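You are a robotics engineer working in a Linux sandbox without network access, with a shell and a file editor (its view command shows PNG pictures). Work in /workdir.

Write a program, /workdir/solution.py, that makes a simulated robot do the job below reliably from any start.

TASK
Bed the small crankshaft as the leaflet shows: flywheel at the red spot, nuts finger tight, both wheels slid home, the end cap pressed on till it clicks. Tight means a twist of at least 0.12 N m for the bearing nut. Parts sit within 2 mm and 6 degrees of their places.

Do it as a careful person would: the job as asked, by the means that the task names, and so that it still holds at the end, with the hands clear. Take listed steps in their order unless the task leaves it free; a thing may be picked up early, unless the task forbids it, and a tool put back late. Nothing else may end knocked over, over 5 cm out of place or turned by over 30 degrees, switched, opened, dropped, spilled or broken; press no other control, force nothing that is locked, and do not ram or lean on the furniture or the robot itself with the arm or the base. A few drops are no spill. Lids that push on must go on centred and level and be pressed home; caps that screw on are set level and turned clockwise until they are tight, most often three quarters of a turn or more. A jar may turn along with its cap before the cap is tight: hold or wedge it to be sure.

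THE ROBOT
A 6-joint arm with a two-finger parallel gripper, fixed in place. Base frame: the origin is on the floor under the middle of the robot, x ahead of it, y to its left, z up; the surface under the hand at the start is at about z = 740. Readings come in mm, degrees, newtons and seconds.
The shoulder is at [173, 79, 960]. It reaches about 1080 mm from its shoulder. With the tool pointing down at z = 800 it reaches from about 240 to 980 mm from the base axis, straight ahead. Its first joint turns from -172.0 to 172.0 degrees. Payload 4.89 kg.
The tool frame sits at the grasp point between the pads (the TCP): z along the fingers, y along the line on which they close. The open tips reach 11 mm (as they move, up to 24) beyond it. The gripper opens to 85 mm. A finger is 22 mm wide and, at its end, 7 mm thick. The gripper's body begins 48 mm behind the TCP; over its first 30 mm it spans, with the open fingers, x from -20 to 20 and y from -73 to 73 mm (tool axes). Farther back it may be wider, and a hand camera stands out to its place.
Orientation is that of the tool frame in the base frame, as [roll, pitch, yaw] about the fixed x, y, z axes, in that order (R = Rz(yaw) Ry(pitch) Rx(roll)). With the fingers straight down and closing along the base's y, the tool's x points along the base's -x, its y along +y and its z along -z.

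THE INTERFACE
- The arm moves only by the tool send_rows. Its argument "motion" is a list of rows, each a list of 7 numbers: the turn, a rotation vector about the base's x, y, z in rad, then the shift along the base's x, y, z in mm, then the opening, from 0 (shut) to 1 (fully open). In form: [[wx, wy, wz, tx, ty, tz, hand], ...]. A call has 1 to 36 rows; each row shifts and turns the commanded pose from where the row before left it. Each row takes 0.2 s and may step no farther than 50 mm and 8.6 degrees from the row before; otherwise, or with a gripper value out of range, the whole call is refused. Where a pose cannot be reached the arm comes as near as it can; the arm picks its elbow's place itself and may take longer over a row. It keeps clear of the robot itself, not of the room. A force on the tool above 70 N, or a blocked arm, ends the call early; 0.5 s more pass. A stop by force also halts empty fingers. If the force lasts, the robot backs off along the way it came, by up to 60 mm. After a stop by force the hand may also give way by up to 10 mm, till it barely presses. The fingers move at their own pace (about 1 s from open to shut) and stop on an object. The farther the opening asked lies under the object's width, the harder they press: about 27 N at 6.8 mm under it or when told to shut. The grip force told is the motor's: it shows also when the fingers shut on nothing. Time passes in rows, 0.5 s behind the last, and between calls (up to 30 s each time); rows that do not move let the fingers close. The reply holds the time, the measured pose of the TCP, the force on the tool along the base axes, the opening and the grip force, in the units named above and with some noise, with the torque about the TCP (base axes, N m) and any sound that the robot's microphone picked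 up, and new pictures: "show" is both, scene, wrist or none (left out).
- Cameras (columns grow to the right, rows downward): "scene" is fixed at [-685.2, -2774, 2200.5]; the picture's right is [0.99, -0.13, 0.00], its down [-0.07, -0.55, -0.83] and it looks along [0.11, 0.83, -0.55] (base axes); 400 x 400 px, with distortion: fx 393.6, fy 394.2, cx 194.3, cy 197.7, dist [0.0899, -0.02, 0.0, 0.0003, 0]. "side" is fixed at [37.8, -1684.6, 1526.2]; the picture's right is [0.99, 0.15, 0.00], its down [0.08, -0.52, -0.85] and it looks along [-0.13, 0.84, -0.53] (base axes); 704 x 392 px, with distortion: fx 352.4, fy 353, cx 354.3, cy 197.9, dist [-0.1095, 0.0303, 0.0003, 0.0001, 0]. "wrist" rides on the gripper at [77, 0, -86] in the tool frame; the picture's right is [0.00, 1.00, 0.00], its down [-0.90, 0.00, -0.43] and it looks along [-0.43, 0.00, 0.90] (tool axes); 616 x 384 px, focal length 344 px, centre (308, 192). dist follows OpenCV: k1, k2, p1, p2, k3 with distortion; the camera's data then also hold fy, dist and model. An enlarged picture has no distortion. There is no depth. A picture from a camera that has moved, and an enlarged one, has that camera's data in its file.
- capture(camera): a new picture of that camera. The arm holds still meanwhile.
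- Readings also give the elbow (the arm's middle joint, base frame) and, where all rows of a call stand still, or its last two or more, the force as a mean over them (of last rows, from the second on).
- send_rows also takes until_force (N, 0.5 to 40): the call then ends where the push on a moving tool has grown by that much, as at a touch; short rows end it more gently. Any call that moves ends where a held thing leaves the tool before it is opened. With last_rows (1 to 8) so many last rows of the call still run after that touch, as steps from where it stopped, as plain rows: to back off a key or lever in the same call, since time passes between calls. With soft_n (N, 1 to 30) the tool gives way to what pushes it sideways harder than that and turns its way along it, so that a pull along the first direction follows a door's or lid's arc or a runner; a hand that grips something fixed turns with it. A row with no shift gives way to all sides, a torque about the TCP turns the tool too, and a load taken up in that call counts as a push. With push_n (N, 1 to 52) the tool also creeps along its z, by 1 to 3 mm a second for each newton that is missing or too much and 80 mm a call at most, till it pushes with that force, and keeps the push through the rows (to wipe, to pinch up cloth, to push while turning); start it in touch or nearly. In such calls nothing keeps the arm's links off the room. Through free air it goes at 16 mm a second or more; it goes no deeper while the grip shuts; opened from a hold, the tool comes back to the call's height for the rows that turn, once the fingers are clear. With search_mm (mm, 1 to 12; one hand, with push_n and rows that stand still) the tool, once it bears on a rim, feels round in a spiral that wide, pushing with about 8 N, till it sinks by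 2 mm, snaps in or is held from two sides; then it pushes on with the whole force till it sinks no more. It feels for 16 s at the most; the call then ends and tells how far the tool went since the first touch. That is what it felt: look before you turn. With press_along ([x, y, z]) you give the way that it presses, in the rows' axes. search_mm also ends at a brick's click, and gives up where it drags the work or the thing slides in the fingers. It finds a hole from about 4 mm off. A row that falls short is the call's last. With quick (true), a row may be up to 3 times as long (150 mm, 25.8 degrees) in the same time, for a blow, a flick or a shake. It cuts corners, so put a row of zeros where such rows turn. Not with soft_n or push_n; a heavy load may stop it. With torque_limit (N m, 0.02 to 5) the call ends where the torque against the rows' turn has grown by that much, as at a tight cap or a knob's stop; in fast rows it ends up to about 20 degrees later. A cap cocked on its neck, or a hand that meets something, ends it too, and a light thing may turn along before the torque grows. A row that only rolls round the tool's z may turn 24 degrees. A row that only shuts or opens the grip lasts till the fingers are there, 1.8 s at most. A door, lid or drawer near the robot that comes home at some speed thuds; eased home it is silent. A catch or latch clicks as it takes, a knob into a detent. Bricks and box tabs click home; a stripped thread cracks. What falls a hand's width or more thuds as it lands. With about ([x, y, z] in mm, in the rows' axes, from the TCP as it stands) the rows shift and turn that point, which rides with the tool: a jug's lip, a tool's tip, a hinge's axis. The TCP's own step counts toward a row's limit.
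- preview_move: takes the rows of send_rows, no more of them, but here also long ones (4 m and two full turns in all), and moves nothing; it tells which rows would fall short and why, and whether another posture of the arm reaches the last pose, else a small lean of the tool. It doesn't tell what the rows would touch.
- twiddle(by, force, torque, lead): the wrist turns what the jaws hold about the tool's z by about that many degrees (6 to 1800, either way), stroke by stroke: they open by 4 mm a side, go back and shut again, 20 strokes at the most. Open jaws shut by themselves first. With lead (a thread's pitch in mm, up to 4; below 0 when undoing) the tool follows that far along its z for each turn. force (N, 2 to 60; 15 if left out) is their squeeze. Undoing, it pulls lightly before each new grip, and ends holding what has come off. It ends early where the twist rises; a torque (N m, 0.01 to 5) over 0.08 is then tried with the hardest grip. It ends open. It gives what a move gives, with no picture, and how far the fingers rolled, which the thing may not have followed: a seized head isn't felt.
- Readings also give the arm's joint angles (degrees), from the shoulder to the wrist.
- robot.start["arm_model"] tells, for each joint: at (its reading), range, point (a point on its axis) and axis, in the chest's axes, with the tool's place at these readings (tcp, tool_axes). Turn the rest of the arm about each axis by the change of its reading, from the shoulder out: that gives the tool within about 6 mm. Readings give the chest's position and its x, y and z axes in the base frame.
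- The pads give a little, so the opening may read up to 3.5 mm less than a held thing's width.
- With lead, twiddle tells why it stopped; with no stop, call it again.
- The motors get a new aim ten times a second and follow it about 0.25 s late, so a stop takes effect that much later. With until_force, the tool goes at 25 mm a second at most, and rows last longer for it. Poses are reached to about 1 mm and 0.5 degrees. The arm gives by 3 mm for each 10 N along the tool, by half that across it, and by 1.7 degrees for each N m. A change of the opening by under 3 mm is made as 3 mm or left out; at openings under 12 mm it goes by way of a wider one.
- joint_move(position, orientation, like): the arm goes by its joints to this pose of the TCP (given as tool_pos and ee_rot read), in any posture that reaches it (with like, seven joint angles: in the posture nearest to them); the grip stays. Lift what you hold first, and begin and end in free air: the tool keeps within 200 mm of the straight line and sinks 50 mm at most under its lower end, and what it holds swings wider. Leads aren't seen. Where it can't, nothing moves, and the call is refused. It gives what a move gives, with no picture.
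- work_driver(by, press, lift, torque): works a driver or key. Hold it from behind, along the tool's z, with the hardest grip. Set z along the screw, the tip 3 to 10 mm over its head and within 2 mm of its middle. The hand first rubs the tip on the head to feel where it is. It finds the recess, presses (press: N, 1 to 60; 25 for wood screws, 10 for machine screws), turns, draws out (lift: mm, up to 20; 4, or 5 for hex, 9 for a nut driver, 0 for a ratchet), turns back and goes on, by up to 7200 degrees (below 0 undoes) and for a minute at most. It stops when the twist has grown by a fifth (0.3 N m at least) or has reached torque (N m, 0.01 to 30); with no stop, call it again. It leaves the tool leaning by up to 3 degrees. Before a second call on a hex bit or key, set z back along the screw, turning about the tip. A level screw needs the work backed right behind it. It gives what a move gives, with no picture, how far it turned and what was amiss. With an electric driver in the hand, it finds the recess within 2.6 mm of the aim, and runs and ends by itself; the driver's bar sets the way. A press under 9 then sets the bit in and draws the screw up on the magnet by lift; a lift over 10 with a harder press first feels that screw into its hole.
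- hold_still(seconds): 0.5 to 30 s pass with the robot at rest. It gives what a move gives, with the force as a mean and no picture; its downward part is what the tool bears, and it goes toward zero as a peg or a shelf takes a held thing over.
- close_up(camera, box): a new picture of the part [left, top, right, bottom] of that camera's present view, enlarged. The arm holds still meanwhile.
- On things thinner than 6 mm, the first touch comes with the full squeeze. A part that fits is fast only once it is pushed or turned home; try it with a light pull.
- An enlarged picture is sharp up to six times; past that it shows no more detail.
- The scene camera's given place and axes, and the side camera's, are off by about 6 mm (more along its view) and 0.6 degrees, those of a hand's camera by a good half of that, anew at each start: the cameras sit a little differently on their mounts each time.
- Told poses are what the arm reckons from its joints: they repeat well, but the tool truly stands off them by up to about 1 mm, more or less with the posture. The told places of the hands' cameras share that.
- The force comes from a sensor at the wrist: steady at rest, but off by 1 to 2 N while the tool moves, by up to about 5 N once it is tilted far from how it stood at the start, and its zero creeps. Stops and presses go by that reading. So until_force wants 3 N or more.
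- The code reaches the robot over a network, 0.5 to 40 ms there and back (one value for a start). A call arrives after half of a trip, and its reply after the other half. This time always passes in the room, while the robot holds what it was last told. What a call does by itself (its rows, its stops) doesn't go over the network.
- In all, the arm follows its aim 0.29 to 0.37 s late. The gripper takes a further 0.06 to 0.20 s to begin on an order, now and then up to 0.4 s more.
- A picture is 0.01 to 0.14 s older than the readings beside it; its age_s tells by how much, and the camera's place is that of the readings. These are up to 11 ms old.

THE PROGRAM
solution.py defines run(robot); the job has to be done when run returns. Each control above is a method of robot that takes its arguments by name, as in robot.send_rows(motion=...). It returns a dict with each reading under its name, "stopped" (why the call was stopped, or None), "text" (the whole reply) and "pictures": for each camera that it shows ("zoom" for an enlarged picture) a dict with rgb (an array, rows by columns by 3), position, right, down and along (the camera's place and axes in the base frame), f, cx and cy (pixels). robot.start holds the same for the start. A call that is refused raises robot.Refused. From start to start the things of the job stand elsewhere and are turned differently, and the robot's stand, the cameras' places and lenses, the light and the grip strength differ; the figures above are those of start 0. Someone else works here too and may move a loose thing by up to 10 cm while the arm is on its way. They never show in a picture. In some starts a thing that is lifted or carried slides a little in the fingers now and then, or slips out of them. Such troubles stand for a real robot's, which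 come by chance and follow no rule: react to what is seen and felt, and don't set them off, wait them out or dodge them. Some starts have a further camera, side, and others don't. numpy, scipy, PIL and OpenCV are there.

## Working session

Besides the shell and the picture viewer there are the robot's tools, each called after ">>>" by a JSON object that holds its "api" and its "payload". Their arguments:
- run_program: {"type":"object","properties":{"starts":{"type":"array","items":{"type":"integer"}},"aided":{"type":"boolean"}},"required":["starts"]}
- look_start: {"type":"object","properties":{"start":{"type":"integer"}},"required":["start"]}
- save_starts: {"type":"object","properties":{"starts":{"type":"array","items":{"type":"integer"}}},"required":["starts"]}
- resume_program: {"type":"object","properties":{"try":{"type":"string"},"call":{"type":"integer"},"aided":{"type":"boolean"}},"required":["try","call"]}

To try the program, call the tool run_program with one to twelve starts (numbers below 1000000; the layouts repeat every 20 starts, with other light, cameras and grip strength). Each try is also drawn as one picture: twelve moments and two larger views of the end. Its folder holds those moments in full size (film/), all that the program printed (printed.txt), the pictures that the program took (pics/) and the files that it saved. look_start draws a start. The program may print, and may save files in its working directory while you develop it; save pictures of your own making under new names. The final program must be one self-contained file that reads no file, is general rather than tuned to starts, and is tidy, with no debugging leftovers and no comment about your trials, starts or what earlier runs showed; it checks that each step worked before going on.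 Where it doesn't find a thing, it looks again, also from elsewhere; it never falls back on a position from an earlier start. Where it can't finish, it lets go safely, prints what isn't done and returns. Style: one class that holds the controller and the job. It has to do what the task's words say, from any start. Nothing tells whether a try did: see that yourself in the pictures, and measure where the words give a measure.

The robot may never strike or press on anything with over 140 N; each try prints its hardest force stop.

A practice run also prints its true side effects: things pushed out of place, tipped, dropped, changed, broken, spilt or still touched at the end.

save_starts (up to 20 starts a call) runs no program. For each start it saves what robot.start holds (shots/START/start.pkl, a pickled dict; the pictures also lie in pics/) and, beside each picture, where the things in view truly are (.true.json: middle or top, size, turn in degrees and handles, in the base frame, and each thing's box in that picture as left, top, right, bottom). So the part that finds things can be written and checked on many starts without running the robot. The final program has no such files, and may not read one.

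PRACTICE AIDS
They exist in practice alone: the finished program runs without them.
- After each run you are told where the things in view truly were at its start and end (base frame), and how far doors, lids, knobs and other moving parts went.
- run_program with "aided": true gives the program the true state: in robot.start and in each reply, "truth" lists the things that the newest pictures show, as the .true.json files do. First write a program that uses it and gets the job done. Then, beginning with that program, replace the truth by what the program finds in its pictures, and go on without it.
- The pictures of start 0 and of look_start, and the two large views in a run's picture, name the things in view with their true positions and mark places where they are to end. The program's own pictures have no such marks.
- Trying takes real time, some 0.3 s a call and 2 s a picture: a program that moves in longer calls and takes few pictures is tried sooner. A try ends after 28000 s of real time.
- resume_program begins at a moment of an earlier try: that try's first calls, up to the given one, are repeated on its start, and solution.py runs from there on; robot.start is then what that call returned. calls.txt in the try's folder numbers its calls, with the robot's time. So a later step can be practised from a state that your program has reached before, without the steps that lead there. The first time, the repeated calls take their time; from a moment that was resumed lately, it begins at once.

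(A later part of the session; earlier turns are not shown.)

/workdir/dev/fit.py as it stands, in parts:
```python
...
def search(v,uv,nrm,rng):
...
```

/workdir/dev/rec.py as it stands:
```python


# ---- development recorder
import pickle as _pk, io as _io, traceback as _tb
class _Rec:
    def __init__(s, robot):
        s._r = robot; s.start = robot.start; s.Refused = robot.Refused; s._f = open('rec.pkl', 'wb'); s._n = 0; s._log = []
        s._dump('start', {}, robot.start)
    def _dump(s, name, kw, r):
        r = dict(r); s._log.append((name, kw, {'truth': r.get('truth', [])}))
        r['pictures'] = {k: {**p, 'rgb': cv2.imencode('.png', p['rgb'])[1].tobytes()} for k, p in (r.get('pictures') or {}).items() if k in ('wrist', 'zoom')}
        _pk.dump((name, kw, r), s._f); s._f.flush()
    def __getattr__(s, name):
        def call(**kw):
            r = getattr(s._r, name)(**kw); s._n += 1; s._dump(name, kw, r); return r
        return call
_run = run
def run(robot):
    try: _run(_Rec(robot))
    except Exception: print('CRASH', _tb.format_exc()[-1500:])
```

```bash
cd /workdir; head -20 dev/x3.py; cat dev/ed.py dev/build.sh; cat dev/t31.py; ls runs | tail -5; for k in oiler 'half bearing' keep nut crankshaft flywheel 'end cap' pinion; do echo "$k"; done; grep -h "slide_on" runs/026*/log.txt | awk '{print}' | head -5
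```

```text
_log = open('log.txt', 'w')
import warnings; warnings.simplefilter('ignore')
def _show(T): return np.r_[T[:3,3], Rotation.from_matrix(T[:3,:3]).as_euler('xyz', degrees=True)[::-1]].round(1).tolist()
def _L(s, *a): print(f"[{s.robot._n}]", *a, file=_log, flush=True)
def _wrap(name):
    f = getattr(CrankshaftFitter, name)
    def g(s, *a, **k):
        before = s.held.in_hand.copy() if s.held else None
        p0 = a[0].pose.copy() if name == 'still_there' else None
        old = list(s.things); n0 = s.robot._n
        if name == 'install' and a[0] is STEPS[0]: _pk.dump([Bag(**{**vars(v), 'maps': None}) for v in s.first_views], open('first.pk', 'wb'))
        if name in ('install', 'find_again'): _pk.dump({k: v for k, v in s.__dict__.items() if k not in ('robot', 'reading', 'send', 'first_views')}, open(f'state{n0}.pk', 'wb'))
        r = f(s, *a, **k)
        B = inv(s.base.pose)
        if name == 'plan': _L(s, '== plan', a[0].kind, r[0] and (_show(B @ r[0].part.pose), 'cost %.1f' % r[0].cost, 'in_hand', _show(r[0].in_hand), r[0].opening), 'ASIDE' if r[1] else '')
        elif name == 'still_there': _L(s, name, r, _show(inv(p0) @ a[0].pose))
        elif name == 'see_held': _L(s, name, (s.held.in_hand - before)[:3,3].round(1), turn_between(before, s.held.in_hand).round(1), 'w', s.reading['width'])
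        elif name == 'base_in_view': _L(s, name, _show(B @ r)[:4])
import os; os.chdir('/workdir')
def sub(p,a,b,c=1):
    s=open(p).read(); assert a in s,(p,a); open(p,'w').write(s.replace(a,b,c))
def between(p,a,b,new):
    s=open(p).read(); i=s.index(a); j=s.index(b,i) if b else len(s); open(p,'w').write(s[:i]+new+s[j:])
A,B,C,D,E,F=['src/'+n+'.py' for n in 'a_geom b_arm c_map d_parts e_plan f_work'.split()]
#!/bin/bash
cd /workdir; cat src/[a-z]_*.py > dev/core.py; cat dev/core.py $1 dev/rec.py > solution.py; python -c "import ast;ast.parse(open('solution.py').read())"
import glob,re,sys,numpy as np
from collections import defaultdict
D=defaultdict(list);S=defaultdict(list)
for f in sorted(glob.glob('runs/%s_*/log.txt'%sys.argv[1])):
    kind=None
    for l in open(f):
        m=re.search(r'== plan ([a-z ]+?) (\(|None)',l)
        if m: kind=m.group(1)
        m=re.search(r'^\[(\d+)\] see_held \[(.*?)\] \[(.*?)\]',l)
        if m: D[kind].append((f.split('/')[1],int(m.group(1)),*map(float,m.group(2).split()),*map(float,m.group(3).split())))
        m=re.search(r'slide_on (\w+) off \[(.*?)\].*calls (\d+)',l)
        if m: S[kind].append((f.split('/')[1],m.group(1),*map(float,m.group(2).split()),int(m.group(3))))
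for k in D:
    print('==',k,len(D[k]))
    if k in sys.argv[2:]:
        for d in D[k]: print(d)
        for d in S[k]: print(d)
    a=np.array([d[2:] for d in D[k]]); print(np.percentile(a,[5,25,50,75,95],axis=0).T[[0,2,4]].round(1).tolist())
    a=np.array([d[2:] for d in S[k]]); print(' slide',np.percentile(a,[5,25,50,75,95],axis=0).T.round(1).tolist())
026_start107
026_start108
026_start109
026_start110
026_start111
oiler
half bearing
keep
nut
crankshaft
flywheel
end cap
pinion
[81] slide_on True off [ 0.   0.3 -0.1] F [ 1. -1.  0.] calls 4 stopped in row 20: the force on the tool changed b
[104] slide_on True off [ 0.3  0.7 -0.3] F [0. 1. 1.] calls 4 stopped in row 19: the force on the tool changed b
[126] slide_on True off [0.5 0.6 0.3] F [-0.  0. -4.] calls 4 stopped in row 16: the force on the tool changed b
[164] slide_on True off [ 0.7 -0.3 -0.8] F [-1.  0.  0.] calls 4 stopped in row 13: the force on the tool changed b
[184] slide_on True off [0.2 0.5 0.4] F [ 1. -1.  1.] calls 4 stopped in row 12: the force on the tool changed b
```

```bash
cd /workdir; cat > /tmp/s.py <<'E'
import glob,re,numpy as np
from collections import defaultdict
S=defaultdict(list)
for f in sorted(glob.glob('runs/02[3-6]_*/log.txt')):
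    kind=None
    for l in open(f):
        m=re.search(r'== plan ([a-z ]+?) (\(|None)',l)
        if m: kind=m.group(1)
        m=re.search(r'^\[(\d+)\] slide_on (\w+) off \[(.*?)\].*calls (\d+)',l)
        if m: S[kind].append((f.split('/')[1],m.group(1),m.group(2),*map(float,m.group(3).split()),int(m.group(4))))
for k,v in S.items():
    way={'flywheel':(0,1,0),'end cap':(0,1,0),'pinion':(0,-1,0)}.get(k,(0,0,-1)); way=np.array(way)
    a=np.array([d[3:6] for d in v]); al=a@way; lat=np.linalg.norm(a-np.outer(al,way),axis=1)
    print(k,len(v),'along',np.percentile(al,[0,2,50,98,100]).round(1),'lat',np.percentile(lat,[50,90,98,100]).round(1),'calls>5',sum(d[6]>5 for d in v))
    for d,x,y in zip(v,al,lat):
        if x>2.5 or y>2.2 or d[2]=='False' or d[6]>5: print('   ',d)
E
python /tmp/s.py; cat dev/rec.py | head -40
```

```text
half bearing 135 along [-3.3 -0.8  0.1  0.8  0.9] lat [0.5 0.8 1.  1.3] calls>5 0
crankshaft 32 along [-0.8 -0.6 -0.1  0.3  0.4] lat [0.4 0.6 0.8 0.8] calls>5 0
keep 64 along [-1.5 -0.4  0.8  3.3  4.2] lat [0.6 1.2 2.  2.4] calls>5 0
    ('023_start91', '222', 'True', 2.4, -0.1, -4.2, 5)
    ('026_start109', '216', 'True', 2.1, -0.3, -3.4, 5)
    ('026_start111', '211', 'True', 1.7, 0.2, -3.2, 3)
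nut 117 along [-17.7  -3.1  -1.2  -0.1   0. ] lat [0.4 0.8 2.7 3.2] calls>5 2
    ('023_start81', '367', 'True', 0.8, 2.2, 2.3, 5)
    ('023_start81', '439', 'True', 2.5, -2.0, 2.6, 5)
    ('023_start81', '658', 'False', 0.8, -0.3, 16.9, 8)
    ('023_start81', '669', 'False', 0.4, 0.1, 17.7, 8)
    ('023_start81', '691', 'True', 2.7, -1.3, 3.2, 3)
    ('023_start88', '563', 'True', 2.7, -0.9, 2.1, 5)
oiler 54 along [-3.3 -2.9  0.6  3.9  4.6] lat [0.6 2.1 3.5 5.6] calls>5 4
    ('025_start9', '595', 'True', 2.2, -0.7, -3.8, 3)
    ('025_start9', '655', 'True', -1.8, 2.7, -3.9, 7)
    ('025_start9', '803', 'True', 0.8, 5.5, 2.9, 7)
    ('026_start103', '393', 'True', 2.4, -0.8, -1.0, 5)
    ('026_start104', '357', 'True', 1.7, -1.3, -3.2, 5)
    ('026_start104', '382', 'True', 0.3, 3.5, -4.6, 7)
    ('026_start108', '398', 'True', 1.8, 0.1, -2.0, 6)
    ('026_start111', '361', 'True', 1.4, 1.4, -3.1, 5)
flywheel 26 along [-41.8 -41.1   0.3   1.6   1.6] lat [0.6 1.2 2.8 4.2] calls>5 3
    ('025_start10', '471', 'False', 0.0, -41.8, 0.2, 8)
    ('025_start19', '670', 'False', 0.2, -38.8, -0.9, 8)
    ('025_start19', '682', 'False', 2.8, -40.4, 3.1, 8)
end cap 23 along [0.9 1.1 1.7 2.9 3. ] lat [0.4 0.7 1.  1.2] calls>5 0
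    ('023_start80', '411', 'True', 0.3, 2.6, -0.2, 4)
    ('026_start107', '419', 'True', 0.1, 2.7, -0.4, 4)
    ('026_start109', '423', 'True', 1.0, 3.0, -0.6, 5)
pinion 23 along [0.9 1.  2.  2.8 2.8] lat [0.4 0.8 0.9 0.9] calls>5 0
    ('026_start100', '464', 'True', 0.1, -2.7, 0.2, 2)
    ('026_start111', '570', 'True', 0.4, -2.8, 0.1, 4)


# ---- development recorder
import pickle as _pk, io as _io, traceback as _tb
class _Rec:
    def __init__(s, robot):
        s._r = robot; s.start = robot.start; s.Refused = robot.Refused; s._f = open('rec.pkl', 'wb'); s._n = 0; s._log = []
        s._dump('start', {}, robot.start)
    def _dump(s, name, kw, r):
        r = dict(r); s._log.append((name, kw, {'truth': r.get('truth', [])}))
        r['pictures'] = {k: {**p, 'rgb': cv2.imencode('.png', p['rgb'])[1].tobytes()} for k, p in (r.get('pictures') or {}).items() if k in ('wrist', 'zoom')}
        _pk.dump((name, kw, r), s._f); s._f.flush()
    def __getattr__(s, name):
        def call(**kw):
            r = getattr(s._r, name)(**kw); s._n += 1; s._dump(name, kw, r); return r
        return call
_run = run
def run(robot):
    try: _run(_Rec(robot))
    except Exception: print('CRASH', _tb.format_exc()[-1500:])
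```

```bash
cd /workdir; for r in 104 108 111 103; do echo == $r; grep -A9 -h "plan oiler" runs/026_start$r/log.txt | grep -v "^--" | cut -c1-190 | head -34; done
```

```text
== 104
[340] == plan oiler ([-113.3, 58.2, 13.7, -0.0, -0.0, -0.0], 'cost 0.0', 'in_hand', [0.0, 0.0, 23.1, 165.0, 0.0, 180.0], 27) 
[343] still_there True [0.2, -0.1, -0.2, -0.0, -0.0, -0.0]
[347] take None   [-113.2, 58.3, 90.9]
[351] see_held [-1.9  0.1  1.6] [ 0. -0.  0.] w 15.2
[352] base_in_view [-0.3, 0.0, -0.0, 0.1]
[352] offer [-1.6, -49.2, 132.0, 150.1, -0.0, 180.0]
[357] slide_on True off [ 1.7 -1.3 -3.2] F [ 1. -0.  1.] calls 5 stopped in row 5: it sank and bears again, or is h
[361] base_in_view [-0.9, -0.5, -0.6, -0.0]
[361] inspect short 0.7 [0.0, -50.0, 108.7, -0.0, -0.9, -0.9]
[361] == plan oiler ([-41.0, 172.2, 13.6, -0.0, -0.0, -0.0], 'cost 0.0', 'in_hand', [0.0, 0.0, 23.1, 180.0, 0.0, 180.0], 27) 
[365] still_there True [0.1, -0.1, -0.1, -0.0, 0.0, -0.0]
[370] take None   [-40.7, 171.6, 91.3]
[374] see_held [-0.9  0.1  1. ] [-0.   0.1  0. ] w 15.2
[375] base_in_view [0.1, -0.1, -0.1, 0.1]
[375] offer [-0.8, 50.0, 132.1, 165.1, 0.1, -180.0]
[382] slide_on True off [ 0.3  3.5 -4.6] F [0. 0. 1.] calls 7 stopped in row 5: it sank and bears again, or is h
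[386] base_in_view [-0.5, -0.2, 0.5, 0.0]
[388] base_in_view [-0.7, -0.2, 0.7, 0.0]
[390] base_in_view [0.6, -0.0, 1.2, 0.0]
[390] == plan oiler ([0.0, 50.0, 114.1, 0.0, -0.2, 0.1], 'cost 0.0', 'in_hand', [0.0, 0.0, 23.1, 165.0, 0.1, 180.0], 27) 
[394] still_there True [-6.9, 7.5, -0.0, 16.0, 0.0, 0.1]
[394] take None   [-0.3, 49.7, 191.9]
[394] == plan oiler ([-6.9, 57.5, 114.0, 16.1, -0.2, 0.1], 'cost 0.9', 'in_hand', [-0.0, 0.0, 23.1, 180.0, 0.2, 180.0], 27) 
[397] still_there True [-4.2, -4.8, 0.0, -16.0, -0.0, -0.0]
[397] take None   [-7.0, 57.1, 191.9]
[397] == plan oiler ([-9.6, 51.8, 114.0, 0.1, -0.2, 0.1], 'cost 1.7', 'in_hand', [4.0, -0.0, 23.1, 180.0, 0.2, 180.0], 27) 
[400] still_there True [2.1, 3.5, -0.0, 16.0, 0.0, 0.1]
[400] take None   [-5.9, 51.9, 191.9]
[400] == plan oiler ([-7.5, 55.3, 114.0, 16.1, -0.2, 0.1], 'cost 0.8', 'in_hand', [0.0, 0.0, 23.1, 180.0, 0.2, 180.0], 27) 
[403] still_there True [-1.4, -0.5, 0.0, -16.0, -0.0, -0.0]
[403] take None   [-7.1, 55.3, 192.1]
[403] == plan oiler ([-8.7, 54.4, 114.0, 0.1, -0.2, 0.1], 'cost 1.5', 'in_hand', [4.0, 0.0, 23.1, -165.0, 0.2, -179.9], 27) 
[406] still_there True [0.2, 0.3, -0.0, -0.0, -0.0, -0.0]
[412] still_there True [-8.7, -9.9, -0.0, 16.0, 0.0, 0.1]
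== 108
[337] == plan oiler ([164.8, 159.9, 13.7, 0.1, -0.0, 0.0], 'cost 0.0', 'in_hand', [0.0, 0.0, 23.1, 165.0, 0.0, 180.0], 27) 
[340] still_there True [0.2, -0.2, -0.2, -12.0, 0.0, 0.0]
[340] take None   [165.4, 160.5, 91.9]
[340] == plan oiler ([165.1, 159.7, 13.6, -11.9, -0.0, 0.0], 'cost 0.0', 'in_hand', [0.0, 0.0, 23.1, 180.0, -0.0, 180.0], 27) 
[343] still_there True [0.0, 0.1, -0.1, -0.0, 0.0, 0.0]
[348] take None   [164.6, 159.4, 90.7]
[352] see_held [-0.2  0.1  0.1] [-0.   0.1  0. ] w 15.1
[353] base_in_view [-0.4, -0.0, -0.2, 0.0]
[353] offer [-0.4, -50.1, 130.2, 150.0, 0.1, -180.0]
[356] slide_on True off [ 0.6  0.  -0.4] F [1. 0. 9.] calls 3 None
[361] base_in_view [-0.6, 0.3, -0.4, 0.1]
[361] inspect short 0.6 [0.0, -50.0, 108.6, 0.1, -1.4, -0.8]
[361] == plan oiler ([83.3, 96.2, 7.0, 86.5, -0.0, 88.0], 'cost 0.1', 'in_hand', [0.0, -0.0, 23.1, 90.0, 0.0, -92.0], 27) ASIDE
[365] still_there True [0.3, -0.1, 0.4, 0.0, 0.8, 0.0]
[369] take None   [83.9, 96.1, 85.3]
[371] see_held [-0.2  0.2  0.4] [-0.   0.3  0. ] w 15.1
[377] put_aside None   [-187.0, -176.7, 75.1]
[377] == plan oiler ([-188.0, -176.0, 7.1, 45.1, -0.0, 88.0], 'cost 5.8', 'in_hand', [-0.5, -0.0, 28.5, 90.0, 0.0, -144.5], 27) 
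[383] still_there True [0.7, -0.2, 1.0, -0.0, -1.2, 0.0]
[387] take None   [-171.4, -192.3, 79.6]
[391] see_held [-1.2 -0.2  2. ] [ 0.  -0.3 -0. ] w 15.1
[392] base_in_view [-1.1, 0.3, -0.1, 0.1]
[392] offer [-19.6, 50.4, 131.6, -180.0, 35.2, 180.0]
[398] slide_on True off [ 1.8  0.1 -2. ] F [-3. -0. -2.] calls 6 stopped in row 6: the force on the tool changed by
[402] base_in_view [-0.0, 0.4, 0.1, 0.0]
[404] base_in_view [-1.2, 1.0, 0.9, 0.0]
[406] base_in_view [-0.4, 0.2, 0.2, 0.1]
[473] == plan oiler ([4.4, 55.3, 109.9, -99.6, -46.9, -86.6], 'cost 0.2', 'in_hand', [0.0, 0.0, 23.1, -87.7, 45.0, 93.2], 27) ASIDE
[477] still_there True [-0.2, -0.1, 0.2, -0.0, 0.2, -0.2]
[481] take None   [5.2, 55.9, 187.9]
[482] see_held [-0.1  0.   0.3] [ 0.   0.3 -0. ] w 15.1
[487] put_aside None   [-188.1, -176.6, 74.2]
[487] == plan oiler ([-188.0, -176.0, 7.1, 45.1, -0.0, 88.0], 'cost 5.8', 'in_hand', [-0.5, -0.0, 28.5, 90.0, 0.0, -144.5], 27) 
[492] still_there True [-0.5, -0.1, 0.4, -0.0, -0.3, 0.0]
== 111
[341] == plan oiler ([65.8, 206.1, 13.7, -0.0, -0.0, -0.0], 'cost 0.0', 'in_hand', [0.0, 0.0, 23.1, -165.0, 0.0, -180.0], 27) 
[344] still_there True [0.3, 0.0, -0.1, -8.0, 0.0, 0.0]
[344] take None   [65.4, 205.8, 92.2]
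[344] == plan oiler ([66.0, 206.2, 13.5, -8.0, -0.0, -0.0], 'cost 0.0', 'in_hand', [0.0, 0.0, 23.1, -165.0, 0.0, -180.0], 27) 
[347] still_there True [-0.2, -0.2, -0.1, 0.0, -0.0, 0.0]
[351] take None   [65.7, 205.8, 91.4]
[355] see_held [-0.4  0.1 -0.4] [-0. -3. -0.] w 15.2
[356] base_in_view [-0.5, 0.2, 0.6, 0.0]
[356] offer [0.5, -50.1, 131.3, 165.0, -3.0, -180.0]
[361] slide_on True off [ 1.4  1.4 -3.1] F [1. 1. 0.] calls 5 stopped in row 6: the force on the tool changed by
[365] base_in_view [-0.2, 0.2, 0.7, 0.0]
[367] base_in_view [-0.9, 0.3, 0.6, 0.1]
[370] base_in_view [-0.4, 0.6, 0.6, 0.0]
[370] == plan oiler ([0.0, -50.0, 112.5, 0.1, -0.7, -0.3], 'cost 0.0', 'in_hand', [-0.0, 0.0, 23.1, 165.0, 0.7, 179.8], 27) 
[373] still_there True [-4.2, 5.9, 0.1, -12.2, 0.1, -0.2]
[373] take None   [-0.2, -50.0, 190.0]
[373] == plan oiler ([-4.2, -44.1, 112.5, -12.1, -0.7, -0.3], 'cost 0.2', 'in_hand', [0.0, -0.0, 23.1, -150.0, 0.4, -179.8], 27) 
[376] still_there True [0.3, -2.2, 0.0, 16.1, -0.1, 0.2]
[376] take None   [-4.7, -43.5, 190.2]
[376] == plan oiler ([-4.4, -46.3, 112.5, 4.0, -0.7, -0.3], 'cost 0.1', 'in_hand', [-0.0, 0.0, 23.1, -180.0, 0.7, -180.0], 27) 
[379] still_there True [-0.2, -0.0, 0.1, 4.0, -0.0, 0.0]
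[379] take None   [-5.2, -46.2, 190.1]
[379] == plan oiler ([-4.5, -46.4, 112.6, 8.0, -0.7, -0.3], 'cost 0.2', 'in_hand', [-0.0, -0.0, 23.1, -180.0, 0.7, -180.0], 27) 
[382] still_there True [0.1, -0.2, 0.0, -0.1, 0.0, -0.0]
[386] !! lose oiler [ -4. -46. 142.] DROP
[386] take None stopped in row 2: the held thing left th  [-4.6, -46.2, 147.8]
[392] map_parts []
[411] novelties [([-23.0, 0.0, 52.0], 1179), ([78.0, -33.0, 106.0], 13), ([82.0, 33.0, 108.0], 19), ([104.0, 4.0, 29.0], 199)]
[422] search_space []
[433] search_space []
[433] map_parts []
[433] search_table []
[439] == plan oiler ([-3.9, -46.3, 110.6, 103.2, -83.3, 86.5], 'cost 0.6', 'in_hand', [0.0, 0.0, 23.1, 0.0, 89.6, -180.0], 27) ASIDE
[442] still_there True [-0.1, 0.3, 0.4, 0.0, 0.0, 0.2]
== 103
[310] == plan oiler ([-190.6, 265.7, 13.6, -45.0, -0.0, 0.0], 'cost 0.0', 'in_hand', [0.0, 0.0, 23.1, -150.0, 0.0, -180.0], 27) 
[313] still_there True [0.0, 0.4, -0.2, 0.0, -0.0, 0.0]
[317] take None   [-190.4, 266.1, 91.0]
[321] see_held [-0.3  0.  -0.1] [ 0.  -0.1  0. ] w 15.1
[322] base_in_view [-0.5, 0.0, -0.1, 0.0]
[322] offer [-0.8, -49.7, 130.4, 135.0, -0.1, 180.0]
[325] slide_on True off [ 0.5 -0.2 -0.7] F [1. 0. 1.] calls 3 stopped in row 9: the force on the tool changed by
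[329] base_in_view [-0.3, -0.4, -0.1, -0.0]
[329] inspect short 0.2 [-0.0, -50.0, 108.2, -0.0, -0.3, -1.4]
[329] == plan oiler ([-67.9, 93.0, 13.9, -45.0, -0.0, 0.0], 'cost 0.8', 'in_hand', [0.0, 0.0, 23.1, -135.0, -0.0, 180.0], 27) 
[333] still_there True [-0.2, 0.2, -0.0, -8.0, -0.0, -0.0]
[333] take None   [-68.2, 92.5, 91.9]
[333] == plan oiler ([-67.8, 93.3, 13.8, -53.0, -0.0, 0.0], 'cost 0.7', 'in_hand', [0.0, 0.0, 23.1, -119.8, -3.7, 173.5], 27) 
[336] still_there True [0.3, -0.0, -0.1, -8.0, -0.0, 0.0]
[336] take None   [-78.4, 91.3, 91.1]
[336] == plan oiler ([-67.6, 93.0, 13.7, -61.0, 0.0, 0.0], 'cost 0.9', 'in_hand', [-0.0, 0.0, 23.1, -119.8, -3.7, 173.5], 27) 
[339] still_there True [-0.3, 0.2, -0.1, 12.0, -0.0, 0.0]
[339] take None   [-78.8, 92.6, 90.9]
[339] == plan oiler ([-67.6, 93.4, 13.7, -49.0, -0.0, 0.0], 'cost 1.0', 'in_hand', [0.0, -0.0, 23.1, -119.8, -3.7, 173.5], 27) 
[342] still_there True [-0.1, -0.1, -0.1, -8.0, -0.0, -0.0]
[342] take None   [-78.0, 91.0, 91.1]
[342] == plan oiler ([-67.7, 93.4, 13.6, -57.0, -0.0, 0.0], 'cost 0.7', 'in_hand', [-0.0, -0.0, 23.1, -120.0, 0.0, -180.0], 27) 
[345] still_there True [0.1, 0.2, -0.0, -8.0, -0.0, -0.0]
[345] take None   [-68.5, 93.3, 91.9]
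[345] == plan oiler ([-67.5, 93.4, 13.6, -65.0, 0.0, 0.0], 'cost 0.9', 'in_hand', [0.0, 0.0, 23.1, -104.9, -1.9, 172.8], 27) 
[348] still_there True [0.1, -0.1, -0.1, -8.0, -0.0, -0.0]
[348] take None   [-77.9, 91.4, 91.2]
[348] == plan oiler ([-67.6, 93.3, 13.5, -73.0, 0.0, 0.0], 'cost 0.9', 'in_hand', [0.0, 0.0, 23.1, -105.0, 0.0, -180.0], 27) 
[351] still_there True [-0.2, -0.1, -0.0, 8.0, -0.0, 0.0]
[351] take None   [-68.1, 93.4, 91.7]
[351] == plan oiler ([-67.8, 93.4, 13.5, -65.0, 0.0, 0.0], 'cost 0.9', 'in_hand', [0.0, 0.0, 23.1, -104.9, -1.9, 172.8], 27) 
[354] still_there True [0.4, 0.1, -0.1, 4.0, -0.0, 0.0]
[354] take None   [-78.3, 91.7, 90.9]
[354] == plan oiler ([-67.5, 93.2, 13.4, -61.0, 0.0, 0.0], 'cost 1.1', 'in_hand', [0.0, -0.0, 23.1, -119.8, -3.7, 173.5], 27) 
```

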